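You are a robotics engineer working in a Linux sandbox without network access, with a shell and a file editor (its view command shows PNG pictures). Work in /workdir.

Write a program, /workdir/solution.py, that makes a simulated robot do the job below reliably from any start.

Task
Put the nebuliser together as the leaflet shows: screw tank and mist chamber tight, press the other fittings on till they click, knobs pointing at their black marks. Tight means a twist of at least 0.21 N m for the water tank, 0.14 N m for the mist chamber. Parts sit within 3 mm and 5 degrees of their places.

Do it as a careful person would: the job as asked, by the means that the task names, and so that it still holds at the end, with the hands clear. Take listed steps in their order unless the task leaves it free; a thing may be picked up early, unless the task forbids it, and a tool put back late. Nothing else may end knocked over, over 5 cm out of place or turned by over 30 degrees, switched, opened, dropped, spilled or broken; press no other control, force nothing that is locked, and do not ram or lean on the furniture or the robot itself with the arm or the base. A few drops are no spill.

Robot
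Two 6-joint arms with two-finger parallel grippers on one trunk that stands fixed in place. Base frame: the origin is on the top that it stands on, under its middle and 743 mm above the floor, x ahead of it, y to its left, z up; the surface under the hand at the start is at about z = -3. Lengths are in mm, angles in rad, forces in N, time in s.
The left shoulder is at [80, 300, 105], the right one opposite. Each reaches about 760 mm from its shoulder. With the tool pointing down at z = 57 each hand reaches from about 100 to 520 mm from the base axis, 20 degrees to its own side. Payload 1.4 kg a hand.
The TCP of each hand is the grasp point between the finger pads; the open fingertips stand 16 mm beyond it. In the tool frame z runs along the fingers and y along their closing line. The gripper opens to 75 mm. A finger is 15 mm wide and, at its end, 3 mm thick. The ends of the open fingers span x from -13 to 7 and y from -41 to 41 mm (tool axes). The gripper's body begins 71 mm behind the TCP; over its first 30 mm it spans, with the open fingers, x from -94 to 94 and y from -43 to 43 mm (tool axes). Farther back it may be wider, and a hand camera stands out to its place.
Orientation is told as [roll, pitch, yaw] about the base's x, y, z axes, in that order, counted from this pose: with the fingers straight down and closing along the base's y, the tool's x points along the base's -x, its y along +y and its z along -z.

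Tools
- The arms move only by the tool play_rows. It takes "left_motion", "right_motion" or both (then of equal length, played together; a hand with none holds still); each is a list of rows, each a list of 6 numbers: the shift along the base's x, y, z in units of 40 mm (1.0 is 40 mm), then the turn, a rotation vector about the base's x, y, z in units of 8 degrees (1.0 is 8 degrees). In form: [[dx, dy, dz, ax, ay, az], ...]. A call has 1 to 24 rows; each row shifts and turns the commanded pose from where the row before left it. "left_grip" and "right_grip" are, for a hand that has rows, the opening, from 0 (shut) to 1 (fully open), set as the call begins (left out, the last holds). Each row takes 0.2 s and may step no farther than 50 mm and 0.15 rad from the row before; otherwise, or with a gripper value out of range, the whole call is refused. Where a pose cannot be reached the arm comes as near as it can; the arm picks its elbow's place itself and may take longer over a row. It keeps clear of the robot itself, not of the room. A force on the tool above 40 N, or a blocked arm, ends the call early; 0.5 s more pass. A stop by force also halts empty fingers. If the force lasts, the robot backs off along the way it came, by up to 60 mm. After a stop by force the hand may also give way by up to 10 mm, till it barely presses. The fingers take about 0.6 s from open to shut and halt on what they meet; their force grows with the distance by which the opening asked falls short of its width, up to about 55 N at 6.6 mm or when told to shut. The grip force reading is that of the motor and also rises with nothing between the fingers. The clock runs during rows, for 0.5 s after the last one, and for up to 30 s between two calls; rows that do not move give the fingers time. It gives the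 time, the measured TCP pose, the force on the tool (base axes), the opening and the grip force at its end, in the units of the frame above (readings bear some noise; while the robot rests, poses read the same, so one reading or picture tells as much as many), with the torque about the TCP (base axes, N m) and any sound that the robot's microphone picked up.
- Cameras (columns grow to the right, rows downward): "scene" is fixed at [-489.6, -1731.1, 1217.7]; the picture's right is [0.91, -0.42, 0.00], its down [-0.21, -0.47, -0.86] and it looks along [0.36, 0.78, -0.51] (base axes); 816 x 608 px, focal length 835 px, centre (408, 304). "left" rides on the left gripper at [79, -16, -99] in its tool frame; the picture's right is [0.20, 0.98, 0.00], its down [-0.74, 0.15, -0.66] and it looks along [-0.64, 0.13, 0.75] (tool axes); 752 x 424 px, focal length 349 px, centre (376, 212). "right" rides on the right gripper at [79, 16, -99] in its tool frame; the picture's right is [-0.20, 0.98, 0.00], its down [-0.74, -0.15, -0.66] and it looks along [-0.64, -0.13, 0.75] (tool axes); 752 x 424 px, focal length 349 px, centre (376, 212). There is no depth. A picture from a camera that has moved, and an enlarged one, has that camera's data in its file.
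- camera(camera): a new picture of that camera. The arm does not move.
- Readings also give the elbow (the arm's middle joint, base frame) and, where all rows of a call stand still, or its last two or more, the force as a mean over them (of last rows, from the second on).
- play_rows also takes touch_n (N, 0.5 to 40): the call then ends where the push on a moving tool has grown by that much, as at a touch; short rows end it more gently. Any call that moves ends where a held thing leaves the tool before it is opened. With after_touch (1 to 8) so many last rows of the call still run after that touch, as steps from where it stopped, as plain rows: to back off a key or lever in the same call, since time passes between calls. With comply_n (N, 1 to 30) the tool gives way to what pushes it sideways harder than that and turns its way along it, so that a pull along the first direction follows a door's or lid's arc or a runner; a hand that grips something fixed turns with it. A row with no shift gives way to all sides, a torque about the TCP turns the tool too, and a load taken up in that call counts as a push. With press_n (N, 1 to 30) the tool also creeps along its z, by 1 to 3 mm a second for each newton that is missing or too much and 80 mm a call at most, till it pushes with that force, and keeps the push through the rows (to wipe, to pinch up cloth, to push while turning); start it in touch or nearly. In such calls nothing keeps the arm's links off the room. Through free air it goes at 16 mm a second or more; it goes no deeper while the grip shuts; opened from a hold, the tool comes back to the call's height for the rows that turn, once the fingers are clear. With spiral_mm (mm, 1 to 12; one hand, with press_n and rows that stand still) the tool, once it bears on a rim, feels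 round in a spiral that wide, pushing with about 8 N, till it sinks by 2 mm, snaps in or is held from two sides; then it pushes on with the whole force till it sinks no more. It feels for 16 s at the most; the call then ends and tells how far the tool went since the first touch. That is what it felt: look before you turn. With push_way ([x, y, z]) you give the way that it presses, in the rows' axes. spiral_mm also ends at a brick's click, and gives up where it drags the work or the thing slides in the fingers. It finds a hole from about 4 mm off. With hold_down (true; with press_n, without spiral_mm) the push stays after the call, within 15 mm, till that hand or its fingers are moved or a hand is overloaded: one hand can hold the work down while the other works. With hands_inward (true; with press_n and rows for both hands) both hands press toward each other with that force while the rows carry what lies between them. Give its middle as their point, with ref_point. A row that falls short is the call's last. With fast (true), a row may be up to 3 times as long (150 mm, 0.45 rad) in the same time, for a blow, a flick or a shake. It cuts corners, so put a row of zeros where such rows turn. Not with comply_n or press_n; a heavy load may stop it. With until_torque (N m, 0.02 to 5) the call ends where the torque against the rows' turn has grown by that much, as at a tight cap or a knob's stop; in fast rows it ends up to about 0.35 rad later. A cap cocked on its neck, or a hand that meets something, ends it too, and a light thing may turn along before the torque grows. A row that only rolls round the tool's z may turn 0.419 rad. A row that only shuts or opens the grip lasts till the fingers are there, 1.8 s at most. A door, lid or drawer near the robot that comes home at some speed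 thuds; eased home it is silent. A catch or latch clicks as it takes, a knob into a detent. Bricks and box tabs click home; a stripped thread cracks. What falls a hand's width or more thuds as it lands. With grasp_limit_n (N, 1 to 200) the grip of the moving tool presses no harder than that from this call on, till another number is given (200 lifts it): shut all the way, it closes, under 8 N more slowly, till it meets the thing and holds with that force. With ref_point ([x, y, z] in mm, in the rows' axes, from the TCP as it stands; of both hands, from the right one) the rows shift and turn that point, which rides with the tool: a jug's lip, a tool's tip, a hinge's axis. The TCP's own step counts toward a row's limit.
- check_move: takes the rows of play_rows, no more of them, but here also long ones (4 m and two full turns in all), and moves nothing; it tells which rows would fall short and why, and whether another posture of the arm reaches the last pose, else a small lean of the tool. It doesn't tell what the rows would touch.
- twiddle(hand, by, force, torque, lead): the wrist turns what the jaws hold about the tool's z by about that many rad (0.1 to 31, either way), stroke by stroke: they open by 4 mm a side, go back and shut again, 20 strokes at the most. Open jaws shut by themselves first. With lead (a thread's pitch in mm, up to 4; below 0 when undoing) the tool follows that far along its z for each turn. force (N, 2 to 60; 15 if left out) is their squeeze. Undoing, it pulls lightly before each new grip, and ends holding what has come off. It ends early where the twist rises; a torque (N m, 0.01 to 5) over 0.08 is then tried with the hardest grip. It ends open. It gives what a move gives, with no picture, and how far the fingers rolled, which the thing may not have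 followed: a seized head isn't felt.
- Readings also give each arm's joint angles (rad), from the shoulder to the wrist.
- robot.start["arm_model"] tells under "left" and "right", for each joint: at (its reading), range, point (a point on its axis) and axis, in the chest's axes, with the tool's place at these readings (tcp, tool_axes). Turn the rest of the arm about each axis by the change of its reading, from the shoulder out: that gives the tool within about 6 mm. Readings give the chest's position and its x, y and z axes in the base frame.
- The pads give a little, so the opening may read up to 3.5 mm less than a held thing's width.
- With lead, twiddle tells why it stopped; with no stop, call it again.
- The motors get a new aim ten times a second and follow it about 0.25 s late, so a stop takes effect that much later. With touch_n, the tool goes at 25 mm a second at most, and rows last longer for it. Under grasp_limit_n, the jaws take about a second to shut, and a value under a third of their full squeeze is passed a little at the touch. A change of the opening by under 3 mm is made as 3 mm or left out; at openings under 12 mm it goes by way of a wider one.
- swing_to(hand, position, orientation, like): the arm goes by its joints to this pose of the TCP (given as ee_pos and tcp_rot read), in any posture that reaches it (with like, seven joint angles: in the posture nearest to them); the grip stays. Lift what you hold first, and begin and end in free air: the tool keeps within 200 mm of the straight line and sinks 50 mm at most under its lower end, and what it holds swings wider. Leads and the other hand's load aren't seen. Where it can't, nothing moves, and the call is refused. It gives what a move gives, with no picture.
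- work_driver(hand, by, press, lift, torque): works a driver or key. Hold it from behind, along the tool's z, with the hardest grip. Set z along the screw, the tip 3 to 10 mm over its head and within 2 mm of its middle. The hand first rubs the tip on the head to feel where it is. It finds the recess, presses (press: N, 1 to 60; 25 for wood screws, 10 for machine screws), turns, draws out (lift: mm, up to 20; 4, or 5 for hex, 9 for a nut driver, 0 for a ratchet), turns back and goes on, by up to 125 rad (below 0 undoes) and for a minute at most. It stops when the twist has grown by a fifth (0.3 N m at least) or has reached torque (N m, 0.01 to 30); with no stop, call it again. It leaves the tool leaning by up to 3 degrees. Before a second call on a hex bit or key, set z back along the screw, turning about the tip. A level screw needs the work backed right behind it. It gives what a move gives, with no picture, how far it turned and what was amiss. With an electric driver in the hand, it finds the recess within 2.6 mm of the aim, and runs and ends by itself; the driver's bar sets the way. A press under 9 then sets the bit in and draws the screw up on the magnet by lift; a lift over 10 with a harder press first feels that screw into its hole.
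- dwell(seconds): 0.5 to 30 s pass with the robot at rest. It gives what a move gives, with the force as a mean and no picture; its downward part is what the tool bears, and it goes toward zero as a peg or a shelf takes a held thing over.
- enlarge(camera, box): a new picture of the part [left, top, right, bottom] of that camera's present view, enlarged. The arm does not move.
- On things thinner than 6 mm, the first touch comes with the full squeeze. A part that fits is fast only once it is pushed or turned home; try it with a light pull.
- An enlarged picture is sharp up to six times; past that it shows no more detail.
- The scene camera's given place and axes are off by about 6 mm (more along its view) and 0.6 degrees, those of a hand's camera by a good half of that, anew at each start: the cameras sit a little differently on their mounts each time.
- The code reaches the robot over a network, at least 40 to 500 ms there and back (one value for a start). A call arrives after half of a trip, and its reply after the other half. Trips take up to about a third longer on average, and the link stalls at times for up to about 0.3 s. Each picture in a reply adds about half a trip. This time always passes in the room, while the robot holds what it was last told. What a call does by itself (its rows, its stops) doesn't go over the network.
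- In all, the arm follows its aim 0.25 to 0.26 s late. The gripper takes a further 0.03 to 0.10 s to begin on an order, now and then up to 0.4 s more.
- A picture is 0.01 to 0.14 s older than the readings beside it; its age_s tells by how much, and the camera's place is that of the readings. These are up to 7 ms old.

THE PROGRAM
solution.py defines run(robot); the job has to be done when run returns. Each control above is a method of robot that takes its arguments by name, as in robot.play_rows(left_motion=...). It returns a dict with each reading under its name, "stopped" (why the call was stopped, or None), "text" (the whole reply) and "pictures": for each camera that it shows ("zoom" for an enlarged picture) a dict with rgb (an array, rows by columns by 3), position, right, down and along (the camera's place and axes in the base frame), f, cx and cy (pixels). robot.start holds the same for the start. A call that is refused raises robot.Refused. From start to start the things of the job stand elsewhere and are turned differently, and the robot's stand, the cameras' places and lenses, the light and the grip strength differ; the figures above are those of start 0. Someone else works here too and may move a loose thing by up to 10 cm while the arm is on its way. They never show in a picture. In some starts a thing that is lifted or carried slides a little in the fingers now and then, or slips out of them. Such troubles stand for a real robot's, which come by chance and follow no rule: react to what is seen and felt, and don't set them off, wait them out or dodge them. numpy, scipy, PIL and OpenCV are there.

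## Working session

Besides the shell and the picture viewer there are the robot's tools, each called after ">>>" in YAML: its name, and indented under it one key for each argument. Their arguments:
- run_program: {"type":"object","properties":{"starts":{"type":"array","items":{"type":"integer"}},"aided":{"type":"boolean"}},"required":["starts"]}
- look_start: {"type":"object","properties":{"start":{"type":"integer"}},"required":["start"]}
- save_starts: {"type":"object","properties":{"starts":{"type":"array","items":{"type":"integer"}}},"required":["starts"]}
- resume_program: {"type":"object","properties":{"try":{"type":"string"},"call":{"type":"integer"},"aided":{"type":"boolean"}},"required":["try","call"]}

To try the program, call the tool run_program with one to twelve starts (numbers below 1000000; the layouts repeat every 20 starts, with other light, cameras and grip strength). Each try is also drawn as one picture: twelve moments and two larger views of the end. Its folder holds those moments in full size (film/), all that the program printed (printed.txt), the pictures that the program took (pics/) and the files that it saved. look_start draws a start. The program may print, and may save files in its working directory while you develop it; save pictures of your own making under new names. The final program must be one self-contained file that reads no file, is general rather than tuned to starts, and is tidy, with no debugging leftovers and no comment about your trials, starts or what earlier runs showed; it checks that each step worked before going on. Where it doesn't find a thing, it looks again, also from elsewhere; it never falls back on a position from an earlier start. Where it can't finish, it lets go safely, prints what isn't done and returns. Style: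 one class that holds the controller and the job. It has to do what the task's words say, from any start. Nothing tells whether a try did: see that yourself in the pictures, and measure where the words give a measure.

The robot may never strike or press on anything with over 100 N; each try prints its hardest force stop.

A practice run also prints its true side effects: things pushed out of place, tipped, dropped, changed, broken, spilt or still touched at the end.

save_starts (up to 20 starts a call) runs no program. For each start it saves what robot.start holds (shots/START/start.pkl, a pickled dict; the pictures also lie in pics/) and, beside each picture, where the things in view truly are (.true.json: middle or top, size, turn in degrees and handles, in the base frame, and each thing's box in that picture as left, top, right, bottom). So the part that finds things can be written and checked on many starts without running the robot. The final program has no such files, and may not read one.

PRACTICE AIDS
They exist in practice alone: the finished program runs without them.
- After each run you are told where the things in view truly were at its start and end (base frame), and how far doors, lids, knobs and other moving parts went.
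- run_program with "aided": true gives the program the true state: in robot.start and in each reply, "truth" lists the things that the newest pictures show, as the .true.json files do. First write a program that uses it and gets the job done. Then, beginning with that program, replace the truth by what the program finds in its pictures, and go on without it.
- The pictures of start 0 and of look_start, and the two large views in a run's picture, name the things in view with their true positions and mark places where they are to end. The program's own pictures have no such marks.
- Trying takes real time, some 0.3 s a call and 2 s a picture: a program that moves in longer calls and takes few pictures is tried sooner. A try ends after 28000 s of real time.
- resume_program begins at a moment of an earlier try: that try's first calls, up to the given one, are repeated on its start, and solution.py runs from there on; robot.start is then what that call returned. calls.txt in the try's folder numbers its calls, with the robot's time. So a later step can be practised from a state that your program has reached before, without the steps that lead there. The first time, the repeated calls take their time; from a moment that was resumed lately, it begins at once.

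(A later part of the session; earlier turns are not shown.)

```bash
cd /workdir && cat src/a_geometry.py src/b_shapes.py
```

```text
"""Assembles the nebuliser with two arms, guided by fitting its parts' shapes to the pictures.

Lengths are in mm and angles in rad. A pose is a 4x4 matrix.
"""
from itertools import product
from types import SimpleNamespace

import cv2
import numpy as np
from scipy.spatial import cKDTree
from scipy.spatial.transform import Rotation

# ---------------------------------------------------------------- geometry

UP = np.array([0.0, 0.0, 1.0])
FINGERS_DOWN = np.diag([-1.0, 1.0, -1.0])
norm = np.linalg.norm


def rot(vector):
    return cv2.Rodrigues(np.array(vector, float))[0]


def rot_z(angle):
    return rot([0, 0, angle])


def turn_of(matrix):
    return Rotation.from_matrix(matrix).as_rotvec()


def pose(place=(0, 0, 0), axes=None):
    result = np.eye(4)
    result[:3, 3] = place
    if axes is not None:
        result[:3, :3] = axes
    return result


def nudge(six):
    """The pose given by a shift and a rotation vector."""
    return pose(six[:3], rot(six[3:]))


def inverse(frame):
    return np.linalg.inv(frame)


def apply(frame, points):
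    return np.asarray(points, float) @ frame[:3, :3].T + frame[:3, 3]


def wrap(angle):
    return (angle + np.pi) % (2 * np.pi) - np.pi


def unit_length(vectors):
    return vectors / np.maximum(norm(vectors, axis=-1, keepdims=True), 1e-9)


def spread(counts):
    """For groups of the given sizes: each member's group and its rank in it."""
    group = np.repeat(np.arange(len(counts)), counts)
    return group, np.arange(len(group)) - (np.cumsum(counts) - counts)[group]


# ---------------------------------------------------------------- shapes

PAINTS = {
    "ground": (95, 95, 99), "white": (150, 150, 150), "grey": (105, 107, 112), "steel": (75, 76, 79),
    "black": (26, 26, 27), "finger": (38, 38, 38), "clear": (112, 114, 120), "navy": (24, 34, 64),
    "water": (58, 82, 118), "green": (30, 84, 46), "red": (112, 24, 26), "blue": (30, 62, 114),
    "yellow": (140, 116, 50), "orange": (145, 72, 20), "teal": (26, 88, 98), "label": (96, 70, 14),
}
PAINT = {name: index for index, name in enumerate(PAINTS)}


def skin(rings, paints, closed=False):
    """The surface over a stack of outlines; a paint holds from its outline to the next."""
    rings = np.array(rings, float)
    count, size = rings.shape[:2]
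    here = np.arange(count * size).reshape(count, size)
    ahead = np.roll(here, -1, axis=1)
    points = rings.reshape(-1, 3)
    faces = np.stack([here[:-1], ahead[:-1], ahead[1:], here[1:]], -1).reshape(-1, 4)
    corner = points[faces]
    normals = unit_length(np.cross(corner[:, 2] - corner[:, 0], corner[:, 3] - corner[:, 1]))
    paint = np.repeat([PAINT[name] for name in paints[:count - 1]], size)
    face = here[:-1]
    around = np.stack([here, ahead, np.vstack([face[:1], face]), np.vstack([face, face[-1:]])], -1)
    along = np.stack([face, here[1:], face, np.roll(face, 1, axis=1)], -1)
    edges = np.vstack([around[:count - closed].reshape(-1, 4), along.reshape(-1, 4)])
    real = norm(normals, axis=1) > 0.5
    edges = edges[(norm(points[edges[:, 0]] - points[edges[:, 1]], axis=1) > 1e-6) & real[edges[:, 2:]].all(1)]
    one, other = edges[:, 2], edges[:, 3]
    sharp = (one == other) | (paint[one] != paint[other]) | ((normals[one] * normals[other]).sum(1) < 0.85)
    return SimpleNamespace(points=points, faces=faces, normals=normals, paint=paint, edges=edges, sharp=sharp)


def join(*meshes):
    first_point = np.cumsum([0] + [len(mesh.points) for mesh in meshes])
    first_face = np.cumsum([0] + [len(mesh.faces) for mesh in meshes])
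    whole = SimpleNamespace(**{key: np.concatenate([getattr(mesh, key) for mesh in meshes])
                               for key in ("points", "normals", "paint", "sharp")})
    whole.faces = np.vstack([mesh.faces + p for mesh, p in zip(meshes, first_point)])
    whole.edges = np.vstack([mesh.edges + [p, p, f, f] for mesh, p, f in zip(meshes, first_point, first_face)])
    return whole


def turned(paint, profile, at=(0, 0), sides=48):
    """A round body from (radius, height) pairs that run up its outside and down its inside."""
    angle = np.arange(sides) * 2 * np.pi / sides
    rings = [np.c_[at[0] + r * np.cos(angle), at[1] + r * np.sin(angle), np.full(sides, z)] for r, z in profile]
    return skin(rings, [paint] * len(profile) if isinstance(paint, str) else paint)


def boxy(paint, core, profile, at=(0, 0), steps=7):
    """A profile led round a rectangle of half sides `core`; one step gives square corners."""
    arc = np.linspace(0, np.pi / 2, steps)
    quarter = np.c_[np.cos(arc), np.sin(arc)] if steps > 1 else np.ones((1, 2))
    signs = np.repeat([(1, 1), (-1, 1), (-1, -1), (1, -1)], steps, axis=0)
    outward = signs * np.vstack([quarter, quarter[::-1]] * 2)
    rings = [np.c_[at + signs * core + r * outward, np.full(len(signs), z)] for r, z in profile]
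    return skin(rings, [paint] * len(profile) if isinstance(paint, str) else paint)


def patch(paint, outline):
    """A flat strip, its outline given anticlockwise."""
    outline = np.array(outline, float)
    return skin([outline, (outline + outline[::-1]) / 2], [paint], closed=True)


def plain(mesh):
    """The same surface without edges to look for."""
    mesh.edges, mesh.sharp = mesh.edges[:0], mesh.sharp[:0]
    return mesh


def block(paint, core, profile):
    """A boxy body with a flat top."""
    sides = boxy(paint, core, profile)
    rim = sides.points.reshape(len(profile), -1, 3)[-1]
    return join(sides, plain(patch(paint if isinstance(paint, str) else paint[-1], rim)))


def unit_shape():
    deck, socket, well, bay = 50, (-64, 0), (12, 30), (76, 30)
    pieces = [
        block(["navy", "white", "white"], (92.98, 45.98), [(21.74, 3.87), (22.06, 14.01), (22.06, 44.74), (18.06, deck)]),
        turned("navy", [(32.79, deck), (32.79, 61.55), (30.93, 61.55), (28.62, 58.01), (28.62, deck)], socket),
        turned("steel", [(10.94, deck + 1e-1), (0, deck + 1e-1)], socket, 32),
        turned("navy", [(18.12, deck), (18.12, 63.16), (16.0, 63.16), (14.74, 61.1), (14.74, deck)], well),
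        boxy("navy", (25.43, 13.37), [(3.43, deck), (3.43, 67.37), (1.59, 67.37), (0, 64.78), (0, deck)], bay, 1)]
    sweep = np.linspace(-0.68, 1.16, 12)
    for x, paint in ((12, "orange"), (76, "teal")):
        middle = np.array([x, -34, deck + 1e-1])
        arc = np.c_[np.cos(sweep), np.sin(sweep), 0 * sweep]
        pieces += [turned("grey", [(3.95, deck), (3.95, 61.38), (0, 61.38)], middle[:2], 16),
                   patch(paint, middle + np.vstack([20.23 * arc, 17.3 * arc[::-1]])),
                   patch("black", middle + [(-3.47, 23.99, 0), (0, 16.14, 0), (3.47, 23.99, 0)])]
    return join(*pieces)


def tank_shape():
    return turned("water", [(27.0, 0), (28.0, 1.0), (28.0, 29.5), (26.0, 31.5), (26.0, 40.5), (25.0, 42.0),
                            (23.5, 42.0), (22.8, 41.0), (22.8, 2.5), (0, 2.5)])


def cup_shape():
    return turned("green", [(17.5, 0), (22.0, 22.5), (22.0, 27.0), (25.6, 27.0), (25.6, 28.7), (22.1, 28.7),
                            (22.1, 38.0), (20.6, 38.0), (19.5, 37.0), (19.5, 23.0), (15.0, 2.0), (0, 2.0)])


def baffle_shape():
    return turned("red", [(14.0, 0.5), (14.0, 2.0), (3.0, 2.0), (3.0, 29.0), (15.0, 29.0), (15.0, 30.3),
                          (6.0, 36.3), (6.0, 53.0), (5.0, 54.0), (0, 54.0)], sides=36)


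def chamber_shape():
    return turned(["grey", "clear", "clear", "white", "white", "white", "grey", "clear"],
                  [(29.7, 0), (29.7, 14.5), (29.5, 35.0), (11.0, 50.0), (11.0, 62.3), (9.6, 64.0), (8.0, 64.0),
                   (8.0, 50.0), (0, 50.0)])


def filter_shape():
    return turned("yellow", [(13.0, 0), (14.0, 1.5), (14.0, 26.5), (12.5, 28.0), (0, 28.0)])


def battery_shape():
    label = [(-20.0, -13.0, 20.1), (20.0, -13.0, 20.1), (20.0, -13.0, 40.0), (-20.0, -13.0, 40.0)]
    return join(block("black", (22.0, 10.0), [(3, 1.0), (3, 48.5), (1.5, 50.0)]),
                patch("label", np.array(label) - [0, 1e-1, 0]))


def cover_shape():
    rings = [(r, 32.0) for r in (20.0, 14.8, 13.2, 9.8, 8.2, 4.8, 3.2, 0)]
    return turned(["grey"] * 2 + ["grey", "black"] * 4, [(22.0, 0), (22.0, 30.0)] + rings)


def knob_shape(paint):
    pointer = [(-1.2, 3.0, 18.2), (1.2, 3.0, 18.2), (1.2, 13.5, 18.2), (-1.2, 13.5, 18.2)]
    return join(turned(paint, [(14.0, 0), (14.0, 16.0), (12.0, 18.0), (0, 18.0)]), patch("white", pointer))


def tube_shape():
    return turned("blue", [(14.7, 0), (14.7, 29.5), (11.0, 32.0), (11.0, 43.3), (9.6, 45.0), (8.0, 45.0),
                           (8.0, 0)])


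def mouthpiece_shape():
    angle = np.arange(24) * np.pi / 12
    ovals = [np.c_[a * np.cos(angle), np.full(24, -y), z + b * np.sin(angle)]
             for a, b, y, z in ((9.5, 7.0, 8, 21.0), (13.0, 5.5, 36.0, 24.0), (11.5, 4.0, 36.0, 24.0),
                                (0, 0, 36.0, 24.0))]
    return join(turned("white", [(14.7, 0), (14.7, 28.0), (10.6, 32.5), (0, 32.5)]),
                skin(ovals, ["white", "white", "black"]))


def finger_shape(side):
    """One finger in the tool's frame, its pad at y = 0."""
    cuts = ((-62, 7, -95, 3.86, 26.6), (-55.28, 7, -95, 3.86, 26.6), (-38, 7, -52.98, 2.82, 19.33),
            (-9.92, 7, -28.47, 0.98, 7.54), (16, 7, -4.72, 0, 2.91))
    rings = [[(front, side * inner, z), (front, side * outer, z), (back, side * outer, z),
              (back, side * inner, z)][::side] for z, front, back, inner, outer in cuts]
    return join(skin(rings, ["finger"] * 4), plain(patch("finger", rings[-1])))


SHAPES = {
    "unit": unit_shape(), "water tank": tank_shape(), "dose cup": cup_shape(), "mist baffle": baffle_shape(),
    "mist chamber": chamber_shape(), "air filter": filter_shape(), "battery pack": battery_shape(),
    "filter cover": cover_shape(), "timer knob": knob_shape("orange"), "mist knob": knob_shape("teal"),
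    "pleated tube": tube_shape(), "mouthpiece": mouthpiece_shape(),
    "finger+": finger_shape(1), "finger-": finger_shape(-1),
    "palm": plain(block("finger", (51, 62), [(1, -90), (1, -62)])),
}
SHAPES["palm"].points[:, 0] -= 44
```

```bash
cd /workdir && cat src/c_vision.py
```

```text
# ---------------------------------------------------------------- pictures

EDGE_NOISE = 2.0  # pixels; more than an edge point's scatter, since neighbours err together
GOOD_FIT = 0.36


def looks(rgb):
    """Log brightness and two hue values, the latter the same in light and shade."""
    rgb = np.asarray(rgb, np.float32)
    red, green, blue = rgb[..., 0], rgb[..., 1], rgb[..., 2]
    level = (red + green + blue) / 3 + 8
    return np.stack([np.log(level), (red - green) / level, ((red + green) / 2 - blue) / level], -1)


LOOKS = looks(list(PAINTS.values()))
HUE_SLACK = np.float32([{"ground": 0.2, "clear": 0.2, "navy": 0.16, "black": 0.15}.get(name, 0.1) for name in PAINTS])


def develop(picture):
    """A camera's reply as a view with even brightness and no colour cast."""
    rgb = cv2.GaussianBlur(np.asarray(picture["rgb"], np.float32), (0, 0), 0.6)
    pixels = rgb[::6, ::6].reshape(-1, 3)
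    level = pixels.mean(1)
    light = pixels[level >= np.percentile(level, 60)]
    cast = np.median(light / (light.mean(1, keepdims=True) + 1e-3), axis=0)
    rgb *= (135 / (np.percentile(level, 92) + 1) / np.maximum(cast, 0.2)).astype(np.float32)
    axes = Rotation.from_matrix(np.array([picture["right"], picture["down"], picture["along"]]).T).as_matrix()
    return SimpleNamespace(rgb=rgb, f=float(picture["f"]), centre=np.array([picture["cx"], picture["cy"]]) - 0.5,
                           told=pose(picture["position"], axes))


def shrunk(view, factor):
    if factor <= 1:
        return view
    rows, columns = (size // factor for size in view.rgb.shape[:2])
    rgb = cv2.resize(view.rgb[:rows * factor, :columns * factor], (columns, rows), interpolation=cv2.INTER_AREA)
    return SimpleNamespace(rgb=rgb, f=view.f / factor, centre=(view.centre + 0.5) / factor - 0.5)


def project(view, points):
    return view.centre + view.f * points[..., :2] / np.maximum(points[..., 2:], 1)


def inside(view, pixels, margin=0):
    return ((pixels >= margin) & (pixels <= np.array(view.rgb.shape[1::-1]) - 1 - margin)).all(-1)


def sample(image, pixels):
    """The image's values at a table of pixels."""
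    return cv2.remap(image, pixels.astype(np.float32), None, cv2.INTER_LINEAR, borderMode=cv2.BORDER_REPLICATE)


def stage(view, meshes, frames):
    """The faces that look toward the camera, of meshes posed in the camera's frame."""
    corners, planes, paints, owners, bodies = [], [], [], [], []
    for index, (mesh, frame) in enumerate(zip(meshes, frames)):
        points, normals = apply(frame, mesh.points), mesh.normals @ frame[:3, :3].T
        offset = (normals * points[mesh.faces[:, 0]]).sum(1)
        front = offset < -1e-6
        shown = front & (points[mesh.faces, 2].min(1) > 8)
        corners.append(project(view, points)[mesh.faces[shown]])
        planes.append(normals[shown] / offset[shown, None])
        paints.append(mesh.paint[shown])
        owners.append(np.full(shown.sum(), index))
        bodies.append((points, front))
    return SimpleNamespace(corners=np.concatenate(corners), planes=np.concatenate(planes), bodies=bodies,
                           paint=np.concatenate(paints + [[0]]), owner=np.concatenate(owners + [[-1]]))


def first_hit(view, scene, pixels):
    """The nearest face (-1 for none) and its depth at each pixel."""
    low, high = scene.corners.min(1), scene.corners.max(1)
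    order = np.argsort(pixels[:, 0])
    columns, rows = pixels[order].T
    begin = np.searchsorted(columns, low[:, 0])
    face, rank = spread(np.searchsorted(columns, high[:, 0]) - begin)
    ray = begin[face] + rank
    near = (rows[ray] >= low[face, 1]) & (rows[ray] <= high[face, 1])
    face, ray = face[near], order[ray[near]]
    arms = scene.corners[face] - pixels[ray, None]
    ahead = np.roll(arms, -1, axis=1)
    within = (arms[..., 0] * ahead[..., 1] - arms[..., 1] * ahead[..., 0] <= 1e-6).all(1)
    face, ray = face[within], ray[within]
    plane = scene.planes[face]
    depth = 1 / np.maximum((plane[:, :2] * (pixels[ray] - view.centre)).sum(1) / view.f + plane[:, 2], 1e-6)
    back_to_front = np.argsort(-depth)
    nearest, distance = np.full(len(pixels), -1), np.full(len(pixels), np.inf)
    nearest[ray[back_to_front]], distance[ray[back_to_front]] = face[back_to_front], depth[back_to_front]
    return nearest, distance


def visible_edges(view, meshes, frames, wanted, gap):
    """Points every `gap` pixels on the edges that the wanted meshes show, with the paint on both sides."""
    scene = stage(view, meshes, frames)
    found = []
    for index in wanted:
        mesh, (points, front) = meshes[index], scene.bodies[index]
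        one, other = front[mesh.edges[:, 2]], front[mesh.edges[:, 3]]
        drawn = ((one != other) | (mesh.sharp & one)) & (points[mesh.edges[:, :2], 2].min(1) > 15)
        edges = mesh.edges[drawn]
        run = project(view, points[edges[:, 1]]) - project(view, points[edges[:, 0]])
        length = norm(run, axis=1)
        ends = np.cumsum(length)
        marks = np.arange(gap / 2, length.sum() - 1e-6, gap)
        edge = np.searchsorted(ends, marks)
        share = ((ends[edge] - marks) / length[edge])[:, None]
        local = share * mesh.points[edges[edge, 0]] + (1 - share) * mesh.points[edges[edge, 1]]
        found.append((np.full(len(edge), index), local, apply(frames[index], local),
                      unit_length(run[edge, ::-1] * [1, -1]), (one != other)[drawn][edge],
                      (edges[edge, 2] == edges[edge, 3]) | (mesh.paint[edges[edge, 2]] != mesh.paint[edges[edge, 3]]), edges[edge, :2], share))
    body, local, point, normal, outline, painted, ends, share = (np.concatenate(column) for column in zip(*found))
    pixel = project(view, point)
    keep = np.flatnonzero(inside(view, pixel, 3))
    probes = pixel[keep] + np.array([0, -1.5, 1.5])[:, None, None] * normal[keep]
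    face, depth = (value.reshape(3, -1) for value in first_hit(view, scene, probes.reshape(-1, 2)))
    seen = depth[0] > point[keep, 2] - 0.6
    keep, paint = keep[seen], scene.paint[face[1:, seen]]
    bold = (paint[0] != paint[1]) & (outline[keep] | painted[keep])
    if bold.any():
        clear = bold | (cKDTree(pixel[keep[bold]]).query(pixel[keep])[0] > 4.5)
        keep, paint = keep[clear], paint[:, clear]
    return SimpleNamespace(body=body[keep], local=local[keep], point=point[keep], pixel=pixel[keep],
                           normal=normal[keep], outline=outline[keep], paint=paint,
                           ends=ends[keep], share=share[keep])


def hue_match(seen, paint):
    """How well (0 to 1) a hue suits a paint, which may look paler or deeper than it is."""
    red, yellow = LOOKS[paint, 1], LOOKS[paint, 2]
    depth = np.clip((seen[..., 1] * red + seen[..., 2] * yellow) / (red ** 2 + yellow ** 2 + 1e-6), 0.45, 1.4)
    miss = (seen[..., 1] - depth * red) ** 2 + (seen[..., 2] - depth * yellow) ** 2
    slack = HUE_SLACK[paint] + 0.22 * depth * np.hypot(red, yellow)
    return 1 / (1 + (miss / (2 * slack ** 2)) ** 2)


def edge_match(before, after, paint):
    """How well (0 to 1) the looks on the two sides of edges suit their paints."""
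    first, second = paint[0][:, None], paint[1][:, None]
    step, wanted = after - before, LOOKS[second] - LOOKS[first]
    hue = np.hypot(wanted[..., 1], wanted[..., 2])
    by_hue, by_light = hue > 0.3, abs(wanted[..., 0]) > 0.75
    hue_step = (step[..., 1] * wanted[..., 1] + step[..., 2] * wanted[..., 2]) * (by_hue / (hue ** 2 + 1e-6))
    light_step = step[..., 0] * (by_light / (wanted[..., 0] + 1e-6))
    right_way = np.where(by_hue | by_light, np.clip(3 * np.maximum(hue_step, light_step), 0.04, 1), 0.6)
    return right_way * (0.1 + 0.9 * hue_match(before, first)) * (0.1 + 0.9 * hue_match(after, second))


def edge_scores(image, pixels, normals, paint):
    """How much the image of looks has the expected edge at each of a table of pixels."""
    before, after = sample(image, pixels - 1.2 * normals), sample(image, pixels + 1.2 * normals)
    step = after - before
    contrast = step[..., 0] ** 2 + step[..., 1] ** 2 + step[..., 2] ** 2
    return edge_match(before, after, paint) * contrast / (contrast + 0.01)


def find_edges(view, edges, reach):
    """The likeliest places of each edge point along its normal: offsets and their weights."""
    offsets = np.arange(-reach - 3, reach + 4)
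    line = edges.pixel[:, None] + offsets[:, None] * edges.normal[:, None]
    tangent = edges.normal[:, None, ::-1] * [1, -1]
    profile = sum(sample(view.rgb, line + side * tangent) for side in (-1.3, 0, 1.3)) / 3
    slope = norm(profile[:, 2:] - profile[:, :-2], axis=2)
    left, middle, right = slope[:, 1:-3], slope[:, 2:-2], slope[:, 3:-1]
    peak = (middle >= left) & (middle > right)
    place = offsets[3:-3] + np.clip((right - left) / (2 * (2 * middle - left - right) + 1e-6), -0.5, 0.5)
    seen = looks(profile)
    weight = peak * edge_match(seen[:, 1:-5], seen[:, 5:-1], edges.paint) * middle ** 2 / (middle ** 2 + 100)
    best = np.argsort(-weight, axis=1)[:, :4]
    return np.take_along_axis(place, best, 1), np.take_along_axis(weight, best, 1)


def edge_slopes(view, edges, slopes, directions):
    """Pixels that each edge point goes along its direction for a unit change of each unknown."""
    x, y, z = edges.point.T
    pull = np.c_[directions, -(directions[:, 0] * x + directions[:, 1] * y) / z] * (view.f / z)[:, None]
    lever = (pull[:, :, None] * np.c_[edges.local, np.ones(len(z))][:, None]).reshape(-1, 12)
    result = np.zeros((len(z), slopes.shape[0]))
    for body in np.unique(edges.body):
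        own = edges.body == body
        result[own] = lever[own] @ slopes[:, body, :3].reshape(-1, 12).T
    return result


def search_edges(view, edges, slopes):
    """The likeliest unknowns, by trying all shifts of the edges and their two largest changes of shape."""
    count = len(edges.body)
    flow = np.stack([edge_slopes(view, edges, slopes, np.tile(way, (count, 1))) for way in np.eye(2)], 1)
    drift = flow.mean(0)
    steer = drift.T @ np.linalg.inv(drift @ drift.T + 0.01 * np.eye(2))
    across = np.einsum("nk,nku->nu", edges.normal, flow) @ (np.eye(len(steer)) - steer @ drift)
    _, sizes, modes = np.linalg.svd(across / np.sqrt(count), full_matrices=False)
    grids = [np.linspace(-2.4, 2.4, 2 * min(int(size * 1.3 + 0.3), 4) + 1) if size > 0.55 else [0] for size in sizes[:2]]
    reach = np.minimum(3.5 * norm(drift, axis=1) + 2, 24).astype(int)
    shifts = np.stack(np.meshgrid(*(np.arange(-r, r + 1) for r in reach)), -1).astype(np.float32)
    some = np.linspace(0, count - 1, min(count, 170)).astype(int)
    image, normals = looks(view.rgb), edges.normal[some, None].astype(np.float32)
    best = (-np.inf, None)
    for amounts in product(*grids):
        shape = np.array(amounts) @ modes[:len(amounts)]
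        pixels = (edges.pixel + flow @ shape)[some, None].astype(np.float32) + shifts.reshape(-1, 2)
        score = edge_scores(image, pixels, normals, edges.paint[:, some]).mean(0).reshape(shifts.shape[:2])
        guesses = shape + shifts.reshape(-1, 2) @ steer.T
        score = cv2.GaussianBlur(score, (0, 0), 0.6).ravel() - 0.002 * (guesses ** 2).sum(1)
        if score.max() > best[0]:
            best = (score.max(), guesses[score.argmax()])
    return best[1]


def fit_edges(view, edges_at, slopes):
    """Fits unknowns of unit variance, from coarse to fine. Gives the quality, the unknowns and their information."""
    guess, prior = np.zeros(len(slopes)), np.eye(len(slopes))
    edges = edges_at(guess, view, 5)
    if len(edges.body) < 8:
        return 0.0, guess, prior, edges
    doubt = np.sqrt((edge_slopes(view, edges, slopes, edges.normal) ** 2).sum(1).mean())
    factor = int(np.clip(min(max(doubt / 3, 2), np.ptp(edges.pixel, axis=0).mean() / 45), 1, 6))
    level = shrunk(view, factor)
    edges = edges_at(guess, level, 1.5)
    if len(edges.body) >= 8:
        guess = search_edges(level, edges, slopes)
    for factor in [factor] + [2] * (factor > 2) + [1, 1]:
        level = shrunk(view, factor)
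        edges = edges_at(guess, level, 3 if factor == 1 else 2)
        if len(edges.body) < 8:
            return 0.0, guess, prior, edges
        places, weights = find_edges(level, edges, 5)
        slope, step = edge_slopes(level, edges, slopes, edges.normal), np.zeros(len(guess))
        for blur in (2.0, 1.5, 1.2, 1.0, 0.8, 0.7, 0.7):
            near = weights * np.exp(-0.5 * ((places - (slope @ step)[:, None]) / blur) ** 2)
            total = near.sum(1)
            aim, trust = (near * places).sum(1) / (total + 1e-9), total / (total + 0.12)
            weighted = slope.T * trust * (factor / EDGE_NOISE) ** 2
            certainty = prior + weighted @ slope
            step = np.linalg.solve(certainty, weighted @ aim - guess)
        guess = guess + step
    edges.W = trust
    telling = np.where(edges.paint[0] != edges.paint[1], 1.0, 0.3)
    return np.average(trust, weights=telling), guess, certainty, edges
```

```bash
cd /workdir && cat src/d_arm.py src/e_parts.py src/f_belief.py
```

```text
# ---------------------------------------------------------------- arms

HANDS = ("left", "right")
JOINTS = [0, 1, 3, 4, 5, 6]
FULL_OPENING = 75.0
STIFFNESS = np.array([80.0, 80.0, 80.0, 10.0, 10.0, 10.0])  # N m per rad
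STICKING = np.array([0.004, 0.008, 0.007, 0.006, 0.006, 0.006])  # how far a joint trails its command
PLAY = np.array([0.002, 0.001, 0.001, 0.004, 0.003, 0.002])  # between a motor and its link


def arm_from(start, hand):
    """An arm's kinematics and its camera's mount, as the robot tells them."""
    model = start["arm_model"][hand]
    chest = pose(start["chest position"], Rotation.from_matrix(np.array(start["chest axes"]).T).as_matrix())
    arm = SimpleNamespace(at=np.array(model["at"])[JOINTS], limits=np.array(model["range"])[JOINTS],
                          points=apply(chest, np.array(model["point"])[JOINTS]),
                          axes=unit_length(np.array(model["axis"])[JOINTS] @ chest[:3, :3].T))
    arm.tool = chest @ pose(model["tcp"], Rotation.from_matrix(np.array(model["tool_axes"]).T).as_matrix())
    arm.twists = np.zeros((6, 4, 4))
    for twist, axis, point in zip(arm.twists, arm.axes, arm.points):
        twist[:3] = np.c_[np.cross(np.eye(3), axis), np.cross(point, axis)]
    arm.squares = arm.twists @ arm.twists
    arm.wrist = arm.points[5] + arm.axes[5] * ((arm.points[4] - arm.points[5]) @ arm.axes[5])
    arm.mount = inverse(arm.tool) @ develop(start["pictures"][hand]).told
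    return arm


def hinge(arm, joint, angle):
    angle = np.asarray(angle)[..., None, None]
    return np.eye(4) + np.sin(angle) * arm.twists[joint] + (1 - np.cos(angle)) * arm.squares[joint]


def links(arm, joints):
    """How each link has moved from the model's posture, for one posture or many."""
    steps = hinge(arm, slice(None), joints - arm.at)
    for joint in range(1, 6):
        steps[..., joint, :, :] = steps[..., joint - 1, :, :] @ steps[..., joint, :, :]
    return steps


def forward(arm, joints):
    return links(arm, joints)[..., 5, :, :] @ arm.tool


def joint_lines(arm, joints):
    """A point on each joint's axis, the axes, and the tool's pose."""
    moved = links(arm, joints)
    axes = (moved[..., :3, :3] @ arm.axes[:, :, None])[..., 0]
    points = (moved[..., :3, :3] @ arm.points[:, :, None])[..., 0] + moved[..., :3, 3]
    return points, axes, moved[..., 5, :, :] @ arm.tool


def jacobian(arm, joints, point):
    points, axes, _ = joint_lines(arm, joints)
    return np.vstack([np.cross(axes, point - points).T, axes.T])


def angle_about(axis, start, end):
    return np.arctan2(np.cross(start, end) @ axis, (start * end).sum(-1) - (start @ axis) * (end @ axis))


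def backward(arm, tools):
    """The joint angles for tool poses, NaN where the arm is too short."""
    axes, points = arm.axes, arm.points
    rest = tools @ inverse(arm.tool)
    waist = angle_about(axes[0], arm.wrist - points[0], rest[..., :3, :] @ np.r_[arm.wrist, 1] - points[0])
    rest = hinge(arm, 0, -waist) @ rest
    across = np.cross(axes[1], rest[..., :3, :3] @ axes[5]) * np.sign(np.cross(axes[1], axes[5]) @ axes[4])
    pitch = angle_about(axes[1], axes[4], across)
    level = hinge(arm, 1, -pitch) @ rest
    swing = angle_about(axes[4], axes[5], level[..., :3, :3] @ axes[5])
    roll = angle_about(axes[5], axes[4], (hinge(arm, 4, -swing) @ level)[..., :3, :3] @ axes[4])
    reach = (rest @ hinge(arm, 5, -roll) @ hinge(arm, 4, -swing))[..., :3, :] @ np.r_[points[3], 1] - points[1]
    upper, fore = points[2] - points[1], points[3] - points[2]
    cosine = ((reach ** 2).sum(-1) - upper @ upper - fore @ fore) / (2 * norm(upper) * norm(fore))
    elbow = np.arccos(np.where(abs(cosine) <= 1, cosine, np.nan)) - angle_about(axes[1], upper, fore)
    shoulder = angle_about(axes[1], upper + hinge(arm, 1, elbow)[..., :3, :3] @ fore, reach)
    return arm.at + np.stack([waist, shoulder, elbow, pitch - shoulder - elbow, swing, roll], -1)


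def leeway(arm, joints):
    """How far the joint nearest to its end is from it; below zero where a posture can't be taken."""
    return np.nan_to_num(np.minimum(joints - arm.limits[:, 0], arm.limits[:, 1] - joints).min(-1), nan=-1.0)


def hand_balls(arm, opening):
    """Balls (x, y, z, radius in the tool's frame) that cover the fingers, the gripper and its camera."""
    balls = []
    for z in (15, 9, 2, -6, -15, -25, -36, -47, -58):
        back = np.interp(z, (-54, -46, -38, 16), (-95, -68, -53, -4))
        thick = np.interp(z, (-55, -10, 16), (26, 7.5, 3)) / 2
        for x in np.linspace(7 - thick / 2, back + thick / 2, 3 + int((7 - back) / 16)):
            balls += [(x, side * (opening / 2 + thick), z, thick) for side in (1, -1)]
    balls += [(x, y, -78, 16) for x in (-5, -31, -57, -83) for y in (-33, -11, 11, 33)]
    balls += [(-44, 0, z, 32) for z in (-110, -140, -170)]
    camera = apply(arm.mount, [0, 0, -11])
    balls += [(*camera, 21)] + [(*(camera + share * ([-16, 0, -120] - camera)), 10) for share in (0.3, 0.5, 0.7)]
    return np.array(balls)


def bulk_distance(points, bulk):
    """Distance to the nearest of upright prisms (x, y, core x, core y, radius, bottom, top)."""
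    bulk, points = np.asarray(bulk, float), points[..., None, :]
    over = abs(points[..., :2] - bulk[:, :2]) - bulk[:, 2:4]
    side = norm(np.maximum(over, 0), axis=-1) + np.minimum(over.max(-1), 0) - bulk[:, 4]
    end = np.maximum(bulk[:, 5] - points[..., 2], points[..., 2] - bulk[:, 6])
    return (np.hypot(np.maximum(side, 0), np.maximum(end, 0)) + np.minimum(np.maximum(side, end), 0)).min(-1)


def blend(start, end, count):
    """Poses on the straight way from one to another, without the first."""
    turn = turn_of(end[:3, :3] @ start[:3, :3].T)
    return np.array([pose(start[:3, 3] + share * (end[:3, 3] - start[:3, 3]), rot(share * turn) @ start[:3, :3])
                     for share in np.arange(1, count + 1) / count])


def raised(frame, height):
    return pose(height * UP) @ frame


# ---------------------------------------------------------------- the job's parts

def part(seat, way, width, hold, bulk, fit="click", keyed=False, twist=0.0, needs=None):
    """seat: its place on the unit; way: how far above that it first meets something; width and hold: the
    breadth and height at which the fingers take it; bulk: the room it takes; twist: the N m that count as
    tight. Lengths are for a unit 230 mm long; the true size is measured at the start."""
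    return SimpleNamespace(seat=np.array(seat, float), way=way, width=width, hold=hold, bulk=bulk, fit=fit,
                           keyed=keyed, twist=twist, needs=needs, height=max(prism[6] for prism in bulk))


def post(radius, bottom, top, x=0, y=0):
    return x, y, 0, 0, radius, bottom, top


PARTS = {  # in the leaflet's order
    "water tank": part((-64, 0, 50), 12, 56, 34, [post(28, 0, 42)], "screw", twist=0.21),
    "dose cup": part((-64, 0, 65), 27, 44, 45, [post(25.6, 0, 29), post(22, 0, 38)], needs="water tank"),
    "mist baffle": part((-64, 0, 67), 36, 12, 54, [post(15, 0, 33), post(6, 0, 54)], needs="dose cup"),
    "mist chamber": part((-64, 0, 80), 41, 59.4, 27, [post(29.7, 0, 37), post(20, 0, 45), post(11, 0, 64)],
                         "screw", twist=0.14, needs="mist baffle"),
    "air filter": part((12, 30, 50), 14, 28, 31.5, [post(14, 0, 28)]),
    "battery pack": part((76, 30, 50), 18, 26, 40, [(0, 0, 22, 10, 3, 0, 50)], keyed=True),
    "filter cover": part((12, 30, 50), 28, 44, 24, [post(22, 0, 32)], needs="air filter"),
    "timer knob": part((12, -34, 51), 11, 28, 19, [post(14, 0, 18)], keyed=True),
    "mist knob": part((76, -34, 51), 11, 28, 19, [post(14, 0, 18)], keyed=True),
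    "pleated tube": part((-64, 0, 132), 12, 29.4, 22, [post(14.7, 0, 31), post(11, 0, 45)], needs="mist chamber"),
    "mouthpiece": part((-64, 0, 165), 12, 29.4, 24, [post(14.7, 0, 32.5), (0, -20, 11, 14, 2, 15, 30)],
                       keyed=True, needs="pleated tube"),
}
UNIT_BULK = [(0, 0, 93, 46, 22, 0, 50), post(33, 0, 62, -64), post(18, 0, 64, 12, 30), (76, 30, 28, 16, 1, 0, 68),
             post(4, 0, 62, 12, -34), post(4, 0, 62, 76, -34)]
TRAY_FLOOR = 3.9
FINGERS = ("finger+", "finger-")


class Assembler:
    """Keeps a Kalman estimate of the arms' errors and the things' places, and does the job with it."""

    def __init__(self, robot):
        self.robot = robot
        self.reading = robot.start
        self.arms = {hand: arm_from(robot.start, hand) for hand in HANDS}
        self.command = {hand: self.joints(hand) for hand in HANDS}
        self.scene_camera = develop(robot.start["pictures"]["scene"]).told
        self.anchors = {}  # thing: (what carries it, its pose on that)
        self.sounds = ""
        doubts = {"size": [0.05], "table": [6], "unit": [5, 5, 0.05], "scene": [6, 6, 12] + [0.01] * 3}
        for hand in HANDS:
            doubts.update({(hand, "zero"): [0.025, 0.025, 0.025, 0.03, 0.03, 0.045],
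                           (hand, "sag"): [1e-5, 0.004, 0.004, 0.015, 0.015, 1e-5],
                           (hand, "play"): PLAY,
                           (hand, "base"): [6, 6, 3, 0.012, 0.012, 0.002],
                           (hand, "mount"): [3, 3, 6, 0.005, 0.005, 0.005]})
        doubts.update({name: [1] * 6 for name in PARTS})
        ends = np.cumsum([len(doubt) for doubt in doubts.values()])
        self.slots = {key: np.arange(end - len(doubts[key]), end) for key, end in zip(doubts, ends)}
        self.state = np.zeros(ends[-1])
        self.covariance = np.diag(np.concatenate(list(doubts.values())) ** 2)

    # ------------------------------------------------------------ what is believed

    @property
    def size(self):
        return 1 + self.state[0]

    @property
    def table(self):
        return self.state[1]

    def joints(self, hand):
        return np.array(self.reading[hand + "_joint angles"])[JOINTS]

    def opening(self, hand):
        return self.reading[hand + "_gripper_width"]

    def footing(self, hand, state):
        """How the arm's base stands against where it is told to."""
        base = self.arms[hand].points[0]
        return pose(base) @ nudge(state[self.slots[hand, "base"]]) @ pose(-base)

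    def joint_errors(self, hand, joints, state):
        points, axes, tool = joint_lines(self.arms[hand], joints)
        lever = (tool[..., :3, :] @ [-44, 0, -120, 1])[..., None, :] - points
        weight = (axes[..., 1] * lever[..., 0] - axes[..., 0] * lever[..., 1]) / 100
        zero, sag, play = (state[self.slots[hand, key]] for key in ("zero", "sag", "play"))
        return zero + sag * weight + play

    def tool(self, hand, joints=None, state=None):
        """Where the tool truly is at these joint readings."""
        joints = self.joints(hand) if joints is None else joints
        state = self.state if state is None else state
        return self.footing(hand, state) @ forward(self.arms[hand], joints + self.joint_errors(hand, joints, state))

    def posture(self, hand, tools):
        """The joint readings at which the tool truly has these poses."""
        true = backward(self.arms[hand], inverse(self.footing(hand, self.state)) @ tools)
        return true - self.joint_errors(hand, true - self.joint_errors(hand, true, self.state), self.state)

    def frame(self, name, state=None):
        """The pose of the table, a hand, the unit or a part."""
        state = self.state if state is None else state
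        if name == "table":
            return pose(state[1] * UP)
        if name in HANDS:
            return self.tool(name, state=state)
        carrier, anchor = self.anchors[name]
        error = state[self.slots[name]]
        return self.frame(carrier, state) @ anchor @ nudge([*error[:2], 0, 0, 0, error[2]] if name == "unit" else error)

    def seat(self, name):
        return self.frame("unit") @ pose(self.size * PARTS[name].seat)

    def carried_by(self, carrier):
        return [name for name in PARTS if name in self.anchors and self.anchors[name][0] == carrier]

    def forget(self, key, doubt):
        slot = self.slots[key]
        self.state[slot] = self.covariance[slot] = self.covariance[:, slot] = 0
        self.doubt(key, doubt)

    def doubt(self, key, doubt):
        slot = self.slots[key]
        self.covariance[slot, slot] += np.square(doubt)

    def believe(self, name, carrier, frame, doubt):
        """From now on the thing is taken to ride with the carrier, about at this pose."""
        self.anchors[name] = (carrier, inverse(self.frame(carrier)) @ frame)
        self.forget(name, doubt)

    # ------------------------------------------------------------ seeing

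    def viewpoint(self, camera, state=None):
        state = self.state if state is None else state
        if camera == "scene":
            return self.scene_camera @ nudge(state[self.slots["scene"]])
        return self.tool(camera, state=state) @ self.arms[camera].mount @ nudge(state[self.slots[camera, "mount"]])

    def picture(self, camera, points=None):
        """A new view, enlarged round the given points of the room."""
        if points is None:
            shot = self.robot.camera(camera=camera)["pictures"][camera]
        else:
            whole = self.robot.start["pictures"][camera]
            extent = np.array(whole["rgb"].shape[1::-1])
            seen = apply(inverse(self.viewpoint(camera)), points)
            pixels = np.clip(extent / 2 + whole["f"] * seen[:, :2] / np.maximum(seen[:, 2:], 20), 0, extent)
            half = max((np.ptp(pixels, axis=0) / extent).max(), 1 / 6) * extent / 2
            middle = np.clip((pixels.min(0) + pixels.max(0)) / 2, half, extent - half)
            box = [int(round(value)) for value in (*(middle - half), *(middle + half))]
            shot = self.robot.enlarge(camera=camera, box=box)["pictures"]["zoom"]
        view = develop(shot)
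        view.camera = camera
        return view

    def in_view(self, camera, names, state):
        """The things' poses in the camera's frame, with their size."""
        eye = inverse(self.viewpoint(camera, state))
        frames = []
        for name in names:
            if isinstance(name, tuple):
                hand, piece = name
                side = {"finger+": 0.5, "finger-": -0.5, "palm": 0}[piece]
                frames.append(eye @ self.tool(hand, state=state) @ pose([0, side * self.opening(hand), 0]))
            else:
                frames.append(eye @ self.frame(name, state) * ([1 + state[0]] * 3 + [1]))
        return np.array(frames)

    def scenery(self, camera):
        """Everything known that may show, or hide something, in that camera's view."""
        hands = HANDS if camera == "scene" else [camera]
        return list(self.anchors) + [(hand, piece) for hand in hands for piece in (*FINGERS, "palm")]

    def match(self, view, names):
        """Fits the things' edges to the view. Gives how well they fit (0 to 1) and the estimate that follows."""
        camera = view.camera
        keys = ["size", "table", "unit"] + [name for name in names if name in PARTS]
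        hands = {camera} | {self.anchors[name][0] for name in names if name in PARTS}
        keys += [key for key in self.slots if key == camera or (isinstance(key, tuple) and key[0] in hands)]
        active = np.concatenate([self.slots[key] for key in keys])
        root = np.linalg.cholesky(self.covariance[np.ix_(active, active)] + 1e-12 * np.eye(len(active)))
        gain = np.linalg.solve(root, self.covariance[active]).T
        start = self.in_view(camera, names, self.state)
        slopes = np.array([self.in_view(camera, names, self.state + 1e-4 * column) - start for column in gain.T]) / 1e-4
        modes, strength = np.linalg.svd((slopes * [50, 50, 50, 1]).reshape(len(active), -1), full_matrices=False)[:2]
        modes = modes[:, strength > 0.005]
        gain, slopes = gain @ modes, np.tensordot(modes.T, slopes, 1)
        everything = names + [name for name in self.scenery(camera) if name not in names]
        meshes = [SHAPES[name[1] if isinstance(name, tuple) else name] for name in everything]

        def edges_at(guess, level, gap):
            frames = self.in_view(camera, everything, self.state + gain @ guess)
            return visible_edges(level, meshes, frames, range(len(names)), gap)

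        quality, guess, certainty, edges = fit_edges(view, edges_at, slopes)
        learnt = gain @ (np.eye(len(guess)) - np.linalg.inv(certainty)) @ gain.T
        return SimpleNamespace(quality=quality, state=self.state + gain @ guess, covariance=self.covariance - learnt,
                               surprise=norm(guess), edges=edges)

    def fit(self, view, names):
        """Learns from the view where the things are. False if they aren't about where they were believed."""
        match = self.match(view, names)
        if match.quality < GOOD_FIT or match.surprise > 7:
            return False
        self.state, self.covariance = match.state, match.covariance
        return True

    def surroundings(self, frame, name, margin):
        """Points round a part at that pose."""
        radius = max(np.hypot(*prism[:2]) + np.hypot(*prism[2:4]) + prism[4] for prism in PARTS[name].bulk)
        radius, top = radius * self.size + margin, PARTS[name].height * self.size
        return apply(frame, [(radius * np.cos(angle), radius * np.sin(angle), z)
                             for angle in np.arange(8) * np.pi / 4 for z in (-margin / 2, top + margin / 2)])

    def assembly(self):
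        return ["unit"] + self.carried_by("unit")
```

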